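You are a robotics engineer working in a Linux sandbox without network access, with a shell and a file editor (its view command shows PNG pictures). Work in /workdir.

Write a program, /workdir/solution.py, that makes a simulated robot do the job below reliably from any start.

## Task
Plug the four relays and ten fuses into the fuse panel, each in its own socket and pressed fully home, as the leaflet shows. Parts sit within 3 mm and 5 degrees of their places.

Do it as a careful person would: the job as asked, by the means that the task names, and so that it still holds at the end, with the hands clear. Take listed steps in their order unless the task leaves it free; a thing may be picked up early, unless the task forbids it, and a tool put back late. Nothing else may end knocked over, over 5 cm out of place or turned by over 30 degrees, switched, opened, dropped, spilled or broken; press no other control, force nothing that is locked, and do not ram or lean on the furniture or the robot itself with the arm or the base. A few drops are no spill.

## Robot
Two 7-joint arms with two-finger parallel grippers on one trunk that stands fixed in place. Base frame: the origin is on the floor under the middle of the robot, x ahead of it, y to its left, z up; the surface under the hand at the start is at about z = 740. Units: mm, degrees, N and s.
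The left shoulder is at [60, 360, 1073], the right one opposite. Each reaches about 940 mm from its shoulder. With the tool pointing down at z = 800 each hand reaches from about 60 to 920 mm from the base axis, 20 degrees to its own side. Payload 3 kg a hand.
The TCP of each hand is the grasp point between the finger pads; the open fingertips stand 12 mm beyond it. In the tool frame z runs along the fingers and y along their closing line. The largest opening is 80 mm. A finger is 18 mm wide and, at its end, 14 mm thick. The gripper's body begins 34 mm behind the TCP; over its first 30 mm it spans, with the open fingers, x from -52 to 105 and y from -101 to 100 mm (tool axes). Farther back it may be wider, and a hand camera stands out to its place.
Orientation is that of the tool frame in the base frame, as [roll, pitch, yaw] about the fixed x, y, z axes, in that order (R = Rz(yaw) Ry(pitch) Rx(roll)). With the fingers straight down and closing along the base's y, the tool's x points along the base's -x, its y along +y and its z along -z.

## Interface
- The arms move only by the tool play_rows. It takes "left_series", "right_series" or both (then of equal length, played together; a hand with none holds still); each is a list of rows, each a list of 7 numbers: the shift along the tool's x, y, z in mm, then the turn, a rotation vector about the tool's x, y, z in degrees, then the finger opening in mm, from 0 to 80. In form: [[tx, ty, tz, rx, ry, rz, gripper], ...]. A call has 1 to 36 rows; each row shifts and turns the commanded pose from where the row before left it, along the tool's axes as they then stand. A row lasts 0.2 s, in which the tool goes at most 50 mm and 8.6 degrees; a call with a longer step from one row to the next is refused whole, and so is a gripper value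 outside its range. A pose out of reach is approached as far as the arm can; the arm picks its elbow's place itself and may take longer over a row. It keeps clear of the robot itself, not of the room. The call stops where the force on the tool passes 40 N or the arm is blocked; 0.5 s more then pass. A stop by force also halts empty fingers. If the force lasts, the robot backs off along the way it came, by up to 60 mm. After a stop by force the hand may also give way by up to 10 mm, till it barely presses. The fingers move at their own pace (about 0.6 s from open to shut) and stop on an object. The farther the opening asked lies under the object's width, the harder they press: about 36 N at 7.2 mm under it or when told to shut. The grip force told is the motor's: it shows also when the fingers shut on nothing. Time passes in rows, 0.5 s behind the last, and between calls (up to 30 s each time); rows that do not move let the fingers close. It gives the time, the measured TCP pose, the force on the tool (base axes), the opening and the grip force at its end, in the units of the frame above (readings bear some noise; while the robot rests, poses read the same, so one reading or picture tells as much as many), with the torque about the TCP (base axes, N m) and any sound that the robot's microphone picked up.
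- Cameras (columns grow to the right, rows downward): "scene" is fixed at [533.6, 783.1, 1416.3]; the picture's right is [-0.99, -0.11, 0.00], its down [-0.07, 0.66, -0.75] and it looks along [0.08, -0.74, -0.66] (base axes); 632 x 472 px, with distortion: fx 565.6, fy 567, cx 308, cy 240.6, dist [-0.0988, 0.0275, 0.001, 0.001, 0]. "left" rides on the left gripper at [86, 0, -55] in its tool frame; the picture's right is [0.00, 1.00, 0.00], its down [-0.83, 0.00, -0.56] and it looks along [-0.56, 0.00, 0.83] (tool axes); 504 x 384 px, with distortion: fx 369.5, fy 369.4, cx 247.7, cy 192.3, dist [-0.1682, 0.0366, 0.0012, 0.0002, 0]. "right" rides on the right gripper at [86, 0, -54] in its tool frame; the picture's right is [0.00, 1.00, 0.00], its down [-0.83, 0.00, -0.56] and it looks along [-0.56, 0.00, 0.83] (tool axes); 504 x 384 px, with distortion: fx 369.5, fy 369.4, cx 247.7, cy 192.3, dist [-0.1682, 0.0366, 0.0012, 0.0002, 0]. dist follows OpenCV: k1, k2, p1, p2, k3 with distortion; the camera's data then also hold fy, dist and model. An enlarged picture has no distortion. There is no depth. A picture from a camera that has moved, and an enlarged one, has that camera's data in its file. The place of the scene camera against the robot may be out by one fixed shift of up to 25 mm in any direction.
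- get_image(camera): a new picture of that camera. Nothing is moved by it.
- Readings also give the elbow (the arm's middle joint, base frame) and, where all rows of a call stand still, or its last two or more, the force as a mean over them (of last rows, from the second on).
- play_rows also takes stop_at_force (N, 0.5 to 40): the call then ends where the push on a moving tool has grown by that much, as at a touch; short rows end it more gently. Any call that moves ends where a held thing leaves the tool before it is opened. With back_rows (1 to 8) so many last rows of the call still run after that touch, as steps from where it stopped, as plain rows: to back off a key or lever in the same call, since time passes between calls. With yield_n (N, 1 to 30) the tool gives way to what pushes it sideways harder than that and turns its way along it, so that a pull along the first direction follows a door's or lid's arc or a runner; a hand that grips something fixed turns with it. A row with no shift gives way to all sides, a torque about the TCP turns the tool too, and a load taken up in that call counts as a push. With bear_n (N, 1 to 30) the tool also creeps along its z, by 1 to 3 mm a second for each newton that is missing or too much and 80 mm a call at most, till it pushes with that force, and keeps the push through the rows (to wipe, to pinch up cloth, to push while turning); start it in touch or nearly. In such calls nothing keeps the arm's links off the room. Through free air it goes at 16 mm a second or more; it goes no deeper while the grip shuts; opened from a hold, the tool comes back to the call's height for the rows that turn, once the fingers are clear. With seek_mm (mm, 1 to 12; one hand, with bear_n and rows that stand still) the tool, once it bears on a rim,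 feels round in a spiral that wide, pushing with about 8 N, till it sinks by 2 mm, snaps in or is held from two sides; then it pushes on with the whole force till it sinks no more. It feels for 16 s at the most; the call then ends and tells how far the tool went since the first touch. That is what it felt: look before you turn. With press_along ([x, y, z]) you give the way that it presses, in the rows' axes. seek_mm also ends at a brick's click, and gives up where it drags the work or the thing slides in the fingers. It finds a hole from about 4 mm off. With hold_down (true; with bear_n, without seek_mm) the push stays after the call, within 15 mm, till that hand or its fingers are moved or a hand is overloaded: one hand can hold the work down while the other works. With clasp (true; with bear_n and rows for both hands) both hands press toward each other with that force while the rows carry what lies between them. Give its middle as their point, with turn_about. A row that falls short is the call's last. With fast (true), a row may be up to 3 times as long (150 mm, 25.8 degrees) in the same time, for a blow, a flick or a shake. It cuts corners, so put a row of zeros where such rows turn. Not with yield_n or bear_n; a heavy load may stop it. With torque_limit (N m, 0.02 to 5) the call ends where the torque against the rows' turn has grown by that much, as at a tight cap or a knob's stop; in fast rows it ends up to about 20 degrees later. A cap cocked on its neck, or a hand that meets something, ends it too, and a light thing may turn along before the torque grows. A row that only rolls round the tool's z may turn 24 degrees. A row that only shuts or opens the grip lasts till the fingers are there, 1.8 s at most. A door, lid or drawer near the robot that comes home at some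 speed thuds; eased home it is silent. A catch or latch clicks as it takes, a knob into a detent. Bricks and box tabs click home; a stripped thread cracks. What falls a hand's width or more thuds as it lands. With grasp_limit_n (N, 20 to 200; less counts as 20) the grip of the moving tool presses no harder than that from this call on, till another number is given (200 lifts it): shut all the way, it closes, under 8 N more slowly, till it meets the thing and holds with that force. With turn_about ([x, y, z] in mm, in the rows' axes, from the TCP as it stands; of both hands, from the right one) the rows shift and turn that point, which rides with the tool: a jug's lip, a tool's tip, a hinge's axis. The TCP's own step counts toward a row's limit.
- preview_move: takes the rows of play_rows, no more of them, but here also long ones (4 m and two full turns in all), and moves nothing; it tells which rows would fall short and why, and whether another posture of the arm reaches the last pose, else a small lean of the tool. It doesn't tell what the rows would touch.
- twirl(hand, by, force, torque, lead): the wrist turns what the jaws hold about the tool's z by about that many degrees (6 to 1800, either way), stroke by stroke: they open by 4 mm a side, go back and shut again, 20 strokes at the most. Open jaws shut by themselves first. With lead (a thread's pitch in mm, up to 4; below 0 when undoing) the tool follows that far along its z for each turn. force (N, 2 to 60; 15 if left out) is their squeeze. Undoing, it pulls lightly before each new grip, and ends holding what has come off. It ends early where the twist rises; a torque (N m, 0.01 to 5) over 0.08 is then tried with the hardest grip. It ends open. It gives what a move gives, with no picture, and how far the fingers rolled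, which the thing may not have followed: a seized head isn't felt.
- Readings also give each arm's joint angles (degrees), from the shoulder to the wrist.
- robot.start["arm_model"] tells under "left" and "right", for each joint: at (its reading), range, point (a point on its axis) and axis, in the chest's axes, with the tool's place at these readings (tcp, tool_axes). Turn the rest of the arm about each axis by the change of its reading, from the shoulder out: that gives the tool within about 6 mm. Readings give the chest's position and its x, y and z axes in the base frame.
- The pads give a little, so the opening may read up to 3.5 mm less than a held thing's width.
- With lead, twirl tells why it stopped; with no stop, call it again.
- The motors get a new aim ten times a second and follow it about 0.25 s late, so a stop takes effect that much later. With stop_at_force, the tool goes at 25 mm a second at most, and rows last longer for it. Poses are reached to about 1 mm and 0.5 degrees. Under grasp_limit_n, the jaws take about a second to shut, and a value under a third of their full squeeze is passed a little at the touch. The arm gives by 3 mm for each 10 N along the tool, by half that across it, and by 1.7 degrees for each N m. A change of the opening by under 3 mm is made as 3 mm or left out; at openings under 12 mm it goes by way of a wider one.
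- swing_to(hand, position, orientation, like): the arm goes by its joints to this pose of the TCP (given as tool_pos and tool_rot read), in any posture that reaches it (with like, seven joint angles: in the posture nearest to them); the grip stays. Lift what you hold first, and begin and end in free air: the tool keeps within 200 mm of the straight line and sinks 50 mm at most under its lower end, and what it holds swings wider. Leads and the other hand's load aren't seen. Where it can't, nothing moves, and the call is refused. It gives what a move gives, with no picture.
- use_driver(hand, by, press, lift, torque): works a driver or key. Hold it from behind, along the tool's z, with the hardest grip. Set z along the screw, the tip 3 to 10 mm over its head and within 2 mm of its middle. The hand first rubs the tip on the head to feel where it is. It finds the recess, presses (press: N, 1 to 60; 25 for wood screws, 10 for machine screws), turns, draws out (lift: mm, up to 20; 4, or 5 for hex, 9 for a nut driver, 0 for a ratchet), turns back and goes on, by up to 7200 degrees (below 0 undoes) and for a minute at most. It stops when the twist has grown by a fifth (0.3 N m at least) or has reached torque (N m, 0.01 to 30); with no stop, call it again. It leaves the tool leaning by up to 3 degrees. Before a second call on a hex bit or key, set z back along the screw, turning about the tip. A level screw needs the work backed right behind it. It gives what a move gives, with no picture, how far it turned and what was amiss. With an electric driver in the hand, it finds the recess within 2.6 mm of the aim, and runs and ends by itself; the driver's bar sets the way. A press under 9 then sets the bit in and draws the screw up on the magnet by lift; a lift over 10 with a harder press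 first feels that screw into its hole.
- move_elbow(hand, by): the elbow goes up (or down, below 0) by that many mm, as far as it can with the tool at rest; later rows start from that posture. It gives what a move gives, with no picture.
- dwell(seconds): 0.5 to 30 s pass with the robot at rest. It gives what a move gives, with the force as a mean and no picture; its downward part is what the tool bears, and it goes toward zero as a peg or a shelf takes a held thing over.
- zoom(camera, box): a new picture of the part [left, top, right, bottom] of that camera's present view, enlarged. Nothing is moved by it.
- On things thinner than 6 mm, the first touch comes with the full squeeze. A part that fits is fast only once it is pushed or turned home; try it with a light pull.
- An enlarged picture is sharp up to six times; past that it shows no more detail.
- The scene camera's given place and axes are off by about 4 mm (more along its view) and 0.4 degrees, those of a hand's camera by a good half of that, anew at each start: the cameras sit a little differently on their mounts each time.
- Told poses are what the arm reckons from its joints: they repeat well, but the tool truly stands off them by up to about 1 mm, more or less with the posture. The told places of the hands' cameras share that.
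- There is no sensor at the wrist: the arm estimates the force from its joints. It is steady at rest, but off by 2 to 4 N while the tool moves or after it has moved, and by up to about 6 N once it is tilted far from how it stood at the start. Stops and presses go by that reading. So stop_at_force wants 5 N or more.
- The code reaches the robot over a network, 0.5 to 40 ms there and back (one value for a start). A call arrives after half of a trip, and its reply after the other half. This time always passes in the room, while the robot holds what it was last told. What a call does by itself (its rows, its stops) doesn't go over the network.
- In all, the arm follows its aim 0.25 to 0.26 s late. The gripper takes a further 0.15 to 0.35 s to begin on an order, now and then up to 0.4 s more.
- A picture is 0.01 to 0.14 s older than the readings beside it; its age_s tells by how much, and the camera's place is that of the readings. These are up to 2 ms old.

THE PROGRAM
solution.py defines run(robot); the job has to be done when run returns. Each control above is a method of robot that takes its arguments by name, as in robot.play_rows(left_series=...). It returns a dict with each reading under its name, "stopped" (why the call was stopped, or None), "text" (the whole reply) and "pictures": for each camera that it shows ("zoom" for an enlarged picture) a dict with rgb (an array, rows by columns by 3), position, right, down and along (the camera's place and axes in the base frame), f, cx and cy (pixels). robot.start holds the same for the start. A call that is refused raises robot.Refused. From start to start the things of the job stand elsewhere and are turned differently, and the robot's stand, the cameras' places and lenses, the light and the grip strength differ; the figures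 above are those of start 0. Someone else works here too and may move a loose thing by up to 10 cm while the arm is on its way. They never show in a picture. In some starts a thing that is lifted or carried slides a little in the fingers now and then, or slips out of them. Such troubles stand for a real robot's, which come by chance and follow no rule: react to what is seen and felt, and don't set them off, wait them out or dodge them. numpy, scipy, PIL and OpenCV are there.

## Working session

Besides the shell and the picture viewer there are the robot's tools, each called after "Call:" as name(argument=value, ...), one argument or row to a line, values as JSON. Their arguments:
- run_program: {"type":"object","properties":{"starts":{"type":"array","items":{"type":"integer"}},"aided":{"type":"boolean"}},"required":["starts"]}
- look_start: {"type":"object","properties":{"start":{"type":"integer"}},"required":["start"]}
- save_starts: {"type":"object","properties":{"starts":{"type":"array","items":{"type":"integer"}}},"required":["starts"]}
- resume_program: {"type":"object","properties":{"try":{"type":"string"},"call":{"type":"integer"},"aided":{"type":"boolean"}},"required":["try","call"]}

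Start 0 reads:
time: 0.0
left_tool_pos: [622.4, 296.6, 1045.7]
left_tool_rot: [-179.9, -0.1, -179.9]
left_contact_force: [0.0, 0.0, 0.0]
left_wrist_torque: [0.0, 0.0, 0.0]
left_grip_width: 80.0
left_grip_force: 0.1
left_joint angles: [3.8, 4.5, 2.6, 116.7, -0.2, 58.8, 6.6]
left_elbow: [167.1, 349.0, 1381.8]
right_tool_pos: [633.3, -242.0, 998.1]
right_tool_rot: [180.0, 0.0, -179.9]
right_contact_force: [0.0, 0.0, 0.0]
right_wrist_torque: [0.0, 0.0, 0.0]
right_grip_width: 80.0
right_grip_force: 0.1
right_joint angles: [7.0, 10.8, 4.8, 115.9, -1.1, 53.3, 12.4]
right_elbow: [197.8, -336.2, 1367.9]
chest position: [-0.1, -0.1, 1073.1]
chest axes: [[1.0, -0.0002, 0.0], [0.0002, 1.0, 0.0], [0.0, 0.0, 1.0]]
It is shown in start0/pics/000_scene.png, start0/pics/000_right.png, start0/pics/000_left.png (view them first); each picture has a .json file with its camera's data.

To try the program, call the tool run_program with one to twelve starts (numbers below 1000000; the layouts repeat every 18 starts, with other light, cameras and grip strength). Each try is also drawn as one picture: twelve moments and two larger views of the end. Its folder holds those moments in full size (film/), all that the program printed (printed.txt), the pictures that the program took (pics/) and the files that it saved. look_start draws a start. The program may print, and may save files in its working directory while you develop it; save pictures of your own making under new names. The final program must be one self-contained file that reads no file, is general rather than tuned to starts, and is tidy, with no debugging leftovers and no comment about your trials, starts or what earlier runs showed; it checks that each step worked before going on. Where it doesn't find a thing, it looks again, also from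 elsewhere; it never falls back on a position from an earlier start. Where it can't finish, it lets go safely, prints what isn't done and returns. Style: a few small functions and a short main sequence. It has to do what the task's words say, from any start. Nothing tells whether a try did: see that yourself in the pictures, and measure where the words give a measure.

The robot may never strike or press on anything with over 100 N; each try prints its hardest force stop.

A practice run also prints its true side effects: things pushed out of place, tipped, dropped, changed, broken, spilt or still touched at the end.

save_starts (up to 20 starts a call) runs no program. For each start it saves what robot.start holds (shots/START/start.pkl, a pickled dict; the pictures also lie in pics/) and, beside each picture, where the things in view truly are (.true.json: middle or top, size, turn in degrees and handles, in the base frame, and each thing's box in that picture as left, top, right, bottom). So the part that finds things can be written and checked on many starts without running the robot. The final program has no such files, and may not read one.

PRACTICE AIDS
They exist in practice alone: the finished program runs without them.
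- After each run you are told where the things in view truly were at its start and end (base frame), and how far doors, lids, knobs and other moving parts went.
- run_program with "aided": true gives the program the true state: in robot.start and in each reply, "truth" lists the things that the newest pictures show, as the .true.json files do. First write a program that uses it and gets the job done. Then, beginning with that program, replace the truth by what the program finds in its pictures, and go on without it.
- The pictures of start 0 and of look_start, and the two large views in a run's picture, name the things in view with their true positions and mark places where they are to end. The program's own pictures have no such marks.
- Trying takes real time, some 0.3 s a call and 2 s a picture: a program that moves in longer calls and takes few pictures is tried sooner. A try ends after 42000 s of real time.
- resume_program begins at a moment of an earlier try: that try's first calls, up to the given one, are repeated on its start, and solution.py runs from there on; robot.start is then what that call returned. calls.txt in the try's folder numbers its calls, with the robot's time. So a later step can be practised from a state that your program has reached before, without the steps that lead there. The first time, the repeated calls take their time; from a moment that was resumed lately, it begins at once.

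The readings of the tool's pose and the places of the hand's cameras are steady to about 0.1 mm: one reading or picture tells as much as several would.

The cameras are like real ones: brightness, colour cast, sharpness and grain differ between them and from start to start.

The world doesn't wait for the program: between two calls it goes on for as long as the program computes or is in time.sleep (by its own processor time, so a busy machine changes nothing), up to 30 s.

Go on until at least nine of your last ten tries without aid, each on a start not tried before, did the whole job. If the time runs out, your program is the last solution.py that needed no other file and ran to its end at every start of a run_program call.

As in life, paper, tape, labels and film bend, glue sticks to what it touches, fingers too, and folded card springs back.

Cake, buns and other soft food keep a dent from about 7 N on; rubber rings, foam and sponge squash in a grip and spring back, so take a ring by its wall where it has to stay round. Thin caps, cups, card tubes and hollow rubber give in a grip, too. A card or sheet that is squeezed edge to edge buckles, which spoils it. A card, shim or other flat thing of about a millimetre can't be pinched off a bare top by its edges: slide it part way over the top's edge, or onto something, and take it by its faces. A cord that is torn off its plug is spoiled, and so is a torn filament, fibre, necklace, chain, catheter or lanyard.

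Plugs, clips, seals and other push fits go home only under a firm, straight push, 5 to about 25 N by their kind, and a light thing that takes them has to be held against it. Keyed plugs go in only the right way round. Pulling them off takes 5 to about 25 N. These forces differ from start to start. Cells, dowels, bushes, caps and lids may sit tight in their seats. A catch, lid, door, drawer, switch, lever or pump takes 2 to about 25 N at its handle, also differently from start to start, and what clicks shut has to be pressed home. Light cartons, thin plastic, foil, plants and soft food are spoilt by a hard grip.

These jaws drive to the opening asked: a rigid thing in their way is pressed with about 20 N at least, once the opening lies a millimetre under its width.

```bash
cd /workdir; ls -laR . | head -50; cat start0/pics/*.json; nproc; python3 -c "import cv2, scipy, numpy; print(cv2.__version__, scipy.__version__, numpy.__version__)"
```

```text
.:
total 16
drwxr-xr-x  4 agent agent 4096 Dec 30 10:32 .
drwxr-xr-x 22 root  root  4096 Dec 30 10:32 ..
drwxr-xr-x  2 agent agent 4096 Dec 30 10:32 pics
drwxr-xr-x  3 agent agent 4096 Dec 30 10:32 start0

./pics:
total 8
drwxr-xr-x 2 agent agent 4096 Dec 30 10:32 .
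drwxr-xr-x 4 agent agent 4096 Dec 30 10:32 ..

./start0:
total 12
drwxr-xr-x 3 agent agent 4096 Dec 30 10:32 .
drwxr-xr-x 4 agent agent 4096 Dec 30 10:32 ..
drwxr-xr-x 2 agent agent 4096 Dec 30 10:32 pics

./start0/pics:
total 1000
drwxr-xr-x 2 agent agent   4096 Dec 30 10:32 .
drwxr-xr-x 3 agent agent   4096 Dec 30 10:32 ..
-rw-r--r-- 1 agent agent    273 Jan  1  1970 000_left.json
-rw-r--r-- 1 agent agent 292096 Jan  1  1970 000_left.png
-rw-r--r-- 1 agent agent    270 Jan  1  1970 000_right.json
-rw-r--r-- 1 agent agent 291292 Jan  1  1970 000_right.png
-rw-r--r-- 1 agent agent    273 Jan  1  1970 000_scene.json
-rw-r--r-- 1 agent agent 410012 Jan  1  1970 000_scene.png
{"position": [537.9, 296.6, 1100.6], "right": [-0.0005, 1.0, -0.0007], "down": [0.8276, 0.0009, 0.5613], "along": [0.5613, -0.0003, -0.8276], "f": 369.5, "cx": 247.7, "cy": 192.3, "fy": 369.4, "dist": [-0.1682, 0.0366, 0.0012, 0.0002, 0], "model": "radial", "age_s": 0.047}{"position": [547.3, -242.9, 1051.9], "right": [0.0003, 1.0, 0.0008], "down": [0.8265, -0.0007, 0.563], "along": [0.563, 0.0005, -0.8265], "f": 369.5, "cx": 247.7, "cy": 192.3, "fy": 369.4, "dist": [-0.1682, 0.0366, 0.0012, 0.0002, 0], "model": "radial", "age_s": 0.048}{"position": [533.6, 783.1, 1416.3], "right": [-0.9944, -0.1059, 0.0], "down": [-0.0704, 0.6607, -0.7473], "along": [0.0791, -0.7431, -0.6645], "f": 565.6, "cx": 308.0, "cy": 240.6, "fy": 567.0, "dist": [-0.0988, 0.0275, 0.001, 0.001, 0], "model": "radial", "age_s": 0.107}2
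4.12.0 1.16.1 2.3.5
```

View /workdir/start0/pics/000_scene.png

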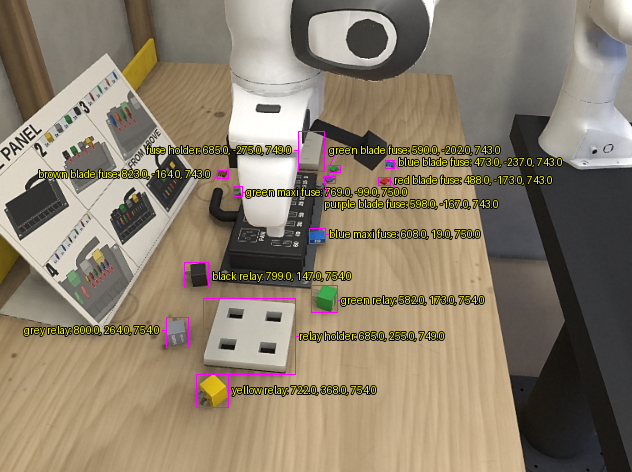

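View /workdir/start0/pics/000_right.png

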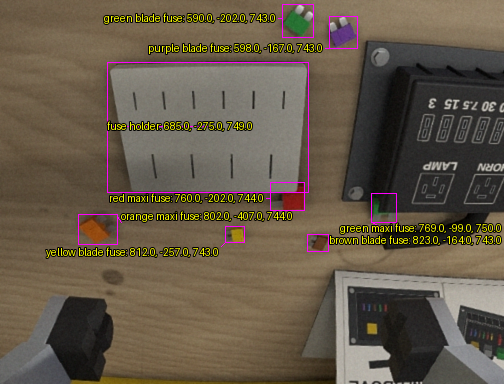

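View /workdir/start0/pics/000_left.png

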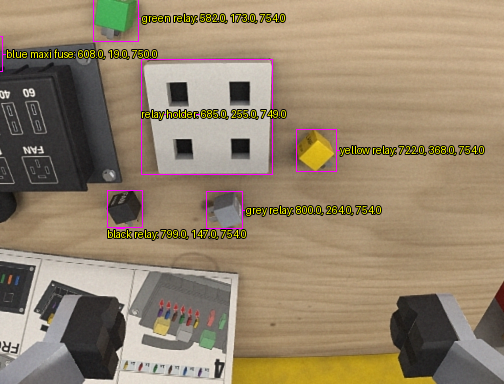

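Call:
save_starts(
  starts=[0,1,2,3,4,5,6,7,8,9,10,11,12,13,14,15,16,17],
)

```text
shots/0: start.pkl, pics/000_scene.true.json, pics/000_right.true.json, pics/000_left.true.json
shots/1: start.pkl, pics/000_scene.true.json, pics/000_right.true.json, pics/000_left.true.json
shots/2: start.pkl, pics/000_scene.true.json, pics/000_right.true.json, pics/000_left.true.json
shots/3: start.pkl, pics/000_scene.true.json, pics/000_right.true.json, pics/000_left.true.json
shots/4: start.pkl, pics/000_scene.true.json, pics/000_right.true.json, pics/000_left.true.json
shots/5: start.pkl, pics/000_scene.true.json, pics/000_right.true.json, pics/000_left.true.json
shots/6: start.pkl, pics/000_scene.true.json, pics/000_right.true.json, pics/000_left.true.json
shots/7: start.pkl, pics/000_scene.true.json, pics/000_right.true.json, pics/000_left.true.json
shots/8: start.pkl, pics/000_scene.true.json, pics/000_right.true.json, pics/000_left.true.json
shots/9: start.pkl, pics/000_scene.true.json, pics/000_right.true.json, pics/000_left.true.json
shots/10: start.pkl, pics/000_scene.true.json, pics/000_right.true.json, pics/000_left.true.json
shots/11: start.pkl, pics/000_scene.true.json, pics/000_right.true.json, pics/000_left.true.json
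shots/12: start.pkl, pics/000_scene.true.json, pics/000_right.true.json, pics/000_left.true.json
shots/13: start.pkl, pics/000_scene.true.json, pics/000_right.true.json, pics/000_left.true.json
shots/14: start.pkl, pics/000_scene.true.json, pics/000_right.true.json, pics/000_left.true.json
shots/15: start.pkl, pics/000_scene.true.json, pics/000_right.true.json, pics/000_left.true.json
shots/16: start.pkl, pics/000_scene.true.json, pics/000_right.true.json, pics/000_left.true.json
shots/17: start.pkl, pics/000_scene.true.json, pics/000_right.true.json, pics/000_left.true.json
```

Call:
look_start(
  start=1,
)

```text
time: 0.0
left_tool_pos: [493.7, 181.6, 993.9]
left_tool_rot: [-180.0, 0.0, -180.0]
left_contact_force: [0.0, 0.0, 0.0]
left_wrist_torque: [0.0, 0.0, 0.0]
left_grip_width: 80.1
left_grip_force: 0.0
left_joint angles: [16.8, -7.5, 5.5, 139.6, 1.0, 47.9, 21.6]
left_elbow: [95.9, 340.8, 1397.2]
right_tool_pos: [504.2, -251.2, 1021.5]
right_tool_rot: [-180.0, 0.0, 180.0]
right_contact_force: [0.0, 0.0, 0.0]
right_wrist_torque: [0.0, 0.0, 0.0]
right_grip_width: 80.1
right_grip_force: 0.0
right_joint angles: [6.9, -11.9, 6.7, 139.8, 1.7, 52.1, 12.4]
right_elbow: [72.9, -348.8, 1399.0]
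chest position: [-0.0, -0.2, 1073.1]
chest axes: [[1.0, -0.0002, 0.0], [0.0002, 1.0, 0.0], [0.0, 0.0, 1.0]]
pictures: runs/002_start1/pics/000_scene.png, runs/002_start1/pics/000_right.png, runs/002_start1/pics/000_left.png
```

```bash
cd /workdir; ls -R shots/0 runs; cat shots/0/pics/*.true.json; python3 -c "
import pickle
d=pickle.load(open('shots/0/start.pkl','rb'))
for k,v in d.items():
    if k=='pictures':
        for c,p in v.items(): print(c,{a:(b if a!='rgb' else b.shape) for a,b in p.items()})
    else: print(k,v)
"
```

```text
runs:
002_start1

runs/002_start1:
pics

runs/002_start1/pics:
000_left.json
000_left.png
000_right.json
000_right.png
000_scene.json
000_scene.png

shots/0:
pics
start.pkl

shots/0/pics:
000_left.json
000_left.png
000_left.true.json
000_right.json
000_right.png
000_right.true.json
000_scene.json
000_scene.png
000_scene.true.json
{"time_s": 0.0, "things": [{"name": "black relay", "centre": [799.0, 147.0, 754.0], "size": [28.0, 28.0, 36.0], "yaw": 16.0, "tilt": 90, "foot_top_z": [740.0, 768.0], "box": [107, 190, 142, 227]}, {"name": "green relay", "centre": [582.0, 173.0, 754.0], "size": [28.0, 28.0, 36.0], "yaw": -17.0, "tilt": 90, "foot_top_z": [740.0, 768.0], "box": [93, -8, 138, 41]}, {"name": "grey relay", "centre": [800.0, 264.0, 754.0], "size": [28.0, 28.0, 36.0], "yaw": -69.0, "tilt": 90, "foot_top_z": [740.0, 768.0], "box": [206, 191, 242, 228]}, {"name": "yellow relay", "centre": [722.0, 368.0, 754.0], "size": [28.0, 28.0, 36.0], "yaw": 51.0, "tilt": 90, "foot_top_z": [740.0, 768.0], "box": [296, 129, 336, 171]}, {"name": "blue maxi fuse", "centre": [608.0, 19.0, 750.0], "size": [9.0, 29.0, 34.0], "yaw": -173.0, "tilt": 90, "foot_top_z": [746.0, 755.0], "box": [-18, 36, 2, 71]}, {"name": "orange maxi fuse", "centre": [802.0, -407.0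, 744.0], "size": [9.0, 29.0, 34.0], "yaw": 120.0, "tilt": 90, "foot_top_z": [740.0, 749.0]}, {"name": "green maxi fuse", "centre": [769.0, -99.0, 750.0], "size": [9.0, 29.0, 34.0], "yaw": 3.0, "tilt": 90, "foot_top_z": [746.0, 755.0]}, {"name": "red maxi fuse", "centre": [760.0, -202.0, 744.0], "size": [9.0, 29.0, 34.0], "yaw": -86.0, "tilt": 90, "foot_top_z": [740.0, 749.0]}, {"name": "yellow blade fuse", "centre": [812.0, -257.0, 743.0], "size": [6.0, 19.0, 19.0], "yaw": -83.0, "tilt": 90, "foot_top_z": [740.0, 745.0]}, {"name": "red blade fuse", "centre": [488.0, -173.0, 743.0], "size": [6.0, 19.0, 19.0], "yaw": -33.0, "tilt": 90, "foot_top_z": [740.0, 745.0]}, {"name": "green blade fuse", "centre": [590.0, -202.0, 743.0], "size": [6.0, 19.0, 19.0], "yaw": 147.0, "tilt": 90, "foot_top_z": [740.0, 745.0]}, {"name": "brown blade fuse", "centre": [823.0, -164.0, 743.0], "size": [6.0, 19.0, 19.0], "yaw": -107.0, "tilt": 90, "foot_top_z": [740.0, 745.0]}, {"name": "blue blade fuse", "centre": [473.0, -237.0, 743.0], "size": [6.0, 19.0, 19.0], "yaw": -102.0, "tilt": 90, "foot_top_z": [740.0, 745.0]}, {"name": "purple blade fuse", "centre": [598.0, -167.0, 743.0], "size": [6.0, 19.0, 19.0], "yaw": -118.0, "tilt": 90, "foot_top_z": [740.0, 745.0]}, {"name": "fuse holder", "centre": [685.0, -275.0, 749.0], "size": [160.0, 120.0, 18.0], "yaw": -90.0, "tilt": 0, "foot_top_z": [740.0, 758.0]}, {"name": "relay holder", "centre": [685.0, 255.0, 749.0], "size": [120.0, 120.0, 18.0], "yaw": -90.0, "tilt": 0, "foot_top_z": [740.0, 758.0], "box": [141, 59, 272, 174]}]}{"time_s": 0.0, "things": [{"name": "black relay", "centre": [799.0, 147.0, 754.0], "size": [28.0, 28.0, 36.0], "yaw": 16.0, "tilt": 90, "foot_top_z": [740.0, 768.0]}, {"name": "green relay", "centre": [582.0, 173.0, 754.0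], "size": [28.0, 28.0, 36.0], "yaw": -17.0, "tilt": 90, "foot_top_z": [740.0, 768.0]}, {"name": "grey relay", "centre": [800.0, 264.0, 754.0], "size": [28.0, 28.0, 36.0], "yaw": -69.0, "tilt": 90, "foot_top_z": [740.0, 768.0]}, {"name": "yellow relay", "centre": [722.0, 368.0, 754.0], "size": [28.0, 28.0, 36.0], "yaw": 51.0, "tilt": 90, "foot_top_z": [740.0, 768.0]}, {"name": "blue maxi fuse", "centre": [608.0, 19.0, 750.0], "size": [9.0, 29.0, 34.0], "yaw": -173.0, "tilt": 90, "foot_top_z": [746.0, 755.0]}, {"name": "orange maxi fuse", "centre": [802.0, -407.0, 744.0], "size": [9.0, 29.0, 34.0], "yaw": 120.0, "tilt": 90, "foot_top_z": [740.0, 749.0], "box": [78, 214, 117, 244]}, {"name": "green maxi fuse", "centre": [769.0, -99.0, 750.0], "size": [9.0, 29.0, 34.0], "yaw": 3.0, "tilt": 90, "foot_top_z": [746.0, 755.0], "box": [371, 193, 396, 222]}, {"name": "red maxi fuse", "centre": [760.0, -202.0, 744.0], "size": [9.0, 29.0, 34.0], "yaw": -86.0, "tilt": 90, "foot_top_z": [740.0, 749.0], "box": [270, 182, 304, 210]}, {"name": "yellow blade fuse", "centre": [812.0, -257.0, 743.0], "size": [6.0, 19.0, 19.0], "yaw": -83.0, "tilt": 90, "foot_top_z": [740.0, 745.0], "box": [225, 226, 244, 242]}, {"name": "red blade fuse", "centre": [488.0, -173.0, 743.0], "size": [6.0, 19.0, 19.0], "yaw": -33.0, "tilt": 90, "foot_top_z": [740.0, 745.0]}, {"name": "green blade fuse", "centre": [590.0, -202.0, 743.0], "size": [6.0, 19.0, 19.0], "yaw": 147.0, "tilt": 90, "foot_top_z": [740.0, 745.0], "box": [282, 4, 313, 37]}, {"name": "brown blade fuse", "centre": [823.0, -164.0, 743.0], "size": [6.0, 19.0, 19.0], "yaw": -107.0, "tilt": 90, "foot_top_z": [740.0, 745.0], "box": [307, 234, 328, 251]}, {"name": "blue blade fuse", "centre": [473.0, -237.0, 743.0], "size": [6.0, 19.0, 19.0], "yaw":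 -102.0, "tilt": 90, "foot_top_z": [740.0, 745.0]}, {"name": "purple blade fuse", "centre": [598.0, -167.0, 743.0], "size": [6.0, 19.0, 19.0], "yaw": -118.0, "tilt": 90, "foot_top_z": [740.0, 745.0], "box": [329, 16, 357, 48]}, {"name": "fuse holder", "centre": [685.0, -275.0, 749.0], "size": [160.0, 120.0, 18.0], "yaw": -90.0, "tilt": 0, "foot_top_z": [740.0, 758.0], "box": [107, 62, 308, 192]}, {"name": "relay holder", "centre": [685.0, 255.0, 749.0], "size": [120.0, 120.0, 18.0], "yaw": -90.0, "tilt": 0, "foot_top_z": [740.0, 758.0]}]}{"time_s": 0.0, "things": [{"name": "black relay", "centre": [799.0, 147.0, 754.0], "size": [28.0, 28.0, 36.0], "yaw": 16.0, "tilt": 90, "foot_top_z": [740.0, 768.0], "box": [184, 262, 208, 287]}, {"name": "green relay", "centre": [582.0, 173.0, 754.0], "size": [28.0, 28.0, 36.0], "yaw": -17.0, "tilt": 90, "foot_top_z": [740.0, 768.0], "box": [311, 285, 337, 312]}, {"name": "grey relay", "centre": [800.0, 264.0, 754.0], "size": [28.0, 28.0, 36.0], "yaw": -69.0, "tilt": 90, "foot_top_z": [740.0, 768.0], "box": [166, 317, 188, 347]}, {"name": "yellow relay", "centre": [722.0, 368.0, 754.0], "size": [28.0, 28.0, 36.0], "yaw": 51.0, "tilt": 90, "foot_top_z": [740.0, 768.0], "box": [196, 374, 228, 407]}, {"name": "blue maxi fuse", "centre": [608.0, 19.0, 750.0], "size": [9.0, 29.0, 34.0], "yaw": -173.0, "tilt": 90, "foot_top_z": [746.0, 755.0], "box": [309, 228, 325, 243]}, {"name": "orange maxi fuse", "centre": [802.0, -407.0, 744.0], "size": [9.0, 29.0, 34.0], "yaw": 120.0, "tilt": 90, "foot_top_z": [740.0, 749.0]}, {"name": "green maxi fuse", "centre": [769.0, -99.0, 750.0], "size": [9.0, 29.0, 34.0], "yaw": 3.0, "tilt": 90, "foot_top_z": [746.0, 755.0], "box": [233, 186, 242, 196]}, {"name": "red maxi fuse", "centre": [760.0, -202.0, 744.0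], "size": [9.0, 29.0, 34.0], "yaw": -86.0, "tilt": 90, "foot_top_z": [740.0, 749.0]}, {"name": "yellow blade fuse", "centre": [812.0, -257.0, 743.0], "size": [6.0, 19.0, 19.0], "yaw": -83.0, "tilt": 90, "foot_top_z": [740.0, 745.0]}, {"name": "red blade fuse", "centre": [488.0, -173.0, 743.0], "size": [6.0, 19.0, 19.0], "yaw": -33.0, "tilt": 90, "foot_top_z": [740.0, 745.0], "box": [378, 177, 390, 185]}, {"name": "green blade fuse", "centre": [590.0, -202.0, 743.0], "size": [6.0, 19.0, 19.0], "yaw": 147.0, "tilt": 90, "foot_top_z": [740.0, 745.0], "box": [329, 165, 340, 172]}, {"name": "brown blade fuse", "centre": [823.0, -164.0, 743.0], "size": [6.0, 19.0, 19.0], "yaw": -107.0, "tilt": 90, "foot_top_z": [740.0, 745.0], "box": [217, 170, 228, 178]}, {"name": "blue blade fuse", "centre": [473.0, -237.0, 743.0], "size": [6.0, 19.0, 19.0], "yaw": -102.0, "tilt": 90, "foot_top_z": [740.0, 745.0], "box": [385, 160, 394, 168]}, {"name": "purple blade fuse", "centre": [598.0, -167.0, 743.0], "size": [6.0, 19.0, 19.0], "yaw": -118.0, "tilt": 90, "foot_top_z": [740.0, 745.0], "box": [324, 176, 335, 183]}, {"name": "fuse holder", "centre": [685.0, -275.0, 749.0], "size": [160.0, 120.0, 18.0], "yaw": -90.0, "tilt": 0, "foot_top_z": [740.0, 758.0], "box": [298, 131, 324, 171]}, {"name": "relay holder", "centre": [685.0, 255.0, 749.0], "size": [120.0, 120.0, 18.0], "yaw": -90.0, "tilt": 0, "foot_top_z": [740.0, 758.0], "box": [203, 298, 295, 374]}]}stopped None
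text time: 0.0
left_tool_pos: [622.4, 296.6, 1045.7]
left_tool_rot: [-179.9, -0.1, -179.9]
left_contact_force: [0.0, 0.0, 0.0]
left_wrist_torque: [0.0, 0.0, 0.0]
left_grip_width: 80.0
left_grip_force: 0.1
left_joint angles: [3.8, 4.5, 2.6, 116.7, -0.2, 58.8, 6.6]
left_elbow: [167.1, 349.0, 1381.8]
right_tool_pos: [633.3, -242.0, 998.1]
right_tool_rot: [180.0, 0.0, -179.9]
right_contact_force: [0.0, 0.0, 0.0]
right_wrist_torque: [0.0, 0.0, 0.0]
right_grip_width: 80.0
right_grip_force: 0.1
right_joint angles: [7.0, 10.8, 4.8, 115.9, -1.1, 53.3, 12.4]
right_elbow: [197.8, -336.2, 1367.9]
chest position: [-0.1, -0.1, 1073.1]
chest axes: [[1.0, -0.0002, 0.0], [0.0002, 1.0, 0.0], [0.0, 0.0, 1.0]]
time 0.0
left_tool_pos [622.4, 296.6, 1045.7]
left_tool_rot [-179.9, -0.1, -179.9]
left_contact_force [0.0, 0.0, 0.0]
left_wrist_torque [0.0, 0.0, 0.0]
left_grip_width 80.0
left_grip_force 0.1
left_joint angles [3.8, 4.5, 2.6, 116.7, -0.2, 58.8, 6.6]
left_elbow [167.1, 349.0, 1381.8]
right_tool_pos [633.3, -242.0, 998.1]
right_tool_rot [180.0, 0.0, -179.9]
right_contact_force [0.0, 0.0, 0.0]
right_wrist_torque [0.0, 0.0, 0.0]
right_grip_width 80.0
right_grip_force 0.1
right_joint angles [7.0, 10.8, 4.8, 115.9, -1.1, 53.3, 12.4]
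right_elbow [197.8, -336.2, 1367.9]
chest position [-0.1, -0.1, 1073.1]
chest axes [[1.0, -0.0002, 0.0], [0.0002, 1.0, 0.0], [0.0, 0.0, 1.0]]
scene {'position': array([ 533.6,  783.1, 1416.3]), 'right': array([-0.9944, -0.1059,  0.    ]), 'down': array([-0.0704,  0.6607, -0.7473]), 'along': array([ 0.0791, -0.7431, -0.6645]), 'f': 565.6, 'cx': 308.0, 'cy': 240.6, 'fy': 567.0, 'dist': array([-0.0988,  0.0275,  0.001 ,  0.001 ,  0.    ]), 'model': 'radial', 'age_s': 0.107, 'rgb': (472, 632, 3)}
right {'position': array([ 547.3, -242.9, 1051.9]), 'right': array([3.e-04, 1.e+00, 8.e-04]), 'down': array([ 8.265e-01, -7.000e-04,  5.630e-01]), 'along': array([ 5.630e-01,  5.000e-04, -8.265e-01]), 'f': 369.5, 'cx': 247.7, 'cy': 192.3, 'fy': 369.4, 'dist': array([-0.1682,  0.0366,  0.0012,  0.0002,  0.    ]), 'model': 'radial', 'age_s': 0.048, 'rgb': (384, 504, 3)}
left {'position': array([ 537.9,  296.6, 1100.6]), 'right': array([-5.e-04,  1.e+00, -7.e-04]), 'down': array([0.8276, 0.0009, 0.5613]), 'along': array([ 5.613e-01, -3.000e-04, -8.276e-01]), 'f': 369.5, 'cx': 247.7, 'cy': 192.3, 'fy': 369.4, 'dist': array([-0.1682,  0.0366,  0.0012,  0.0002,  0.    ]), 'model': 'radial', 'age_s': 0.047, 'rgb': (384, 504, 3)}
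arm_model {'left': {'at': [3.8, 4.5, 2.65, 116.73, -0.15, 58.85, 6.64], 'range': [[-164.0, 164.0], [-99.0, 99.0], [-164.0, 164.0], [6.0, 174.0], [-164.0, 164.0], [-33.0, 179.0], [-209.0, 119.0]], 'point': [[60.0, 360.0, 0.0], [60.0, 360.0, 0.0], [84.7, 358.4, 315.0], [166.5, 349.1, 308.6], [535.2, 307.0, 180.1], [535.2, 307.0, 180.1], [622.5, 296.9, 72.9]], 'axis': [[0.0, 0.0, -1.0], [0.0663, 0.9978, 0.0], [-0.0783, 0.0052, -0.9969], [0.1122, 0.9937, -0.0036], [-0.8495, 0.0978, 0.5184], [0.1136, 0.9935, -0.0013], [0.0014, 0.0012, 1.0]], 'slides': [False, False, False, False, False, False, False], 'tcp': [622.4, 296.8, -27.1], 'tool_axes': [[-1.0, -0.0021, 0.0014], [-0.0021, 1.0, -0.0012], [-0.0014, -0.0012, -1.0]]}, 'right': {'at': [7.03, 10.76, 4.81, 115.93, -1.13, 53.32, 12.37], 'range': [[-164.0, 164.0], [-99.0, 99.0], [-164.0, 164.0], [6.0, 174.0], [-164.0, 164.0], [-33.0, 179.0], [-209.0, 119.0]], 'point': [[60.0, -360.0, 0.0], [60.0, -360.0, 0.0], [118.5, -352.8, 310.4], [197.8, -336.0, 295.1], [547.2, -260.7, 132.1], [547.2, -260.7, 132.1], [633.2, -241.8, 25.2]], 'axis': [[0.0, 0.0, 1.0], [-0.1224, 0.9925, 0.0], [0.1852, 0.0228, 0.9824], [-0.2038, 0.9789, 0.0156], [0.7836, 0.1727, -0.5968], [-0.2153, 0.9765, -0.0002], [0.0006, -0.0001, -1.0]], 'slides': [False, False, False, False, False, False, False], 'tcp': [633.2, -241.8, -74.8], 'tool_axes': [[-1.0, -0.0011, -0.0006], [-0.0011, 1.0, -0.0001], [0.0006, -0.0001, -1.0]]}}
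```

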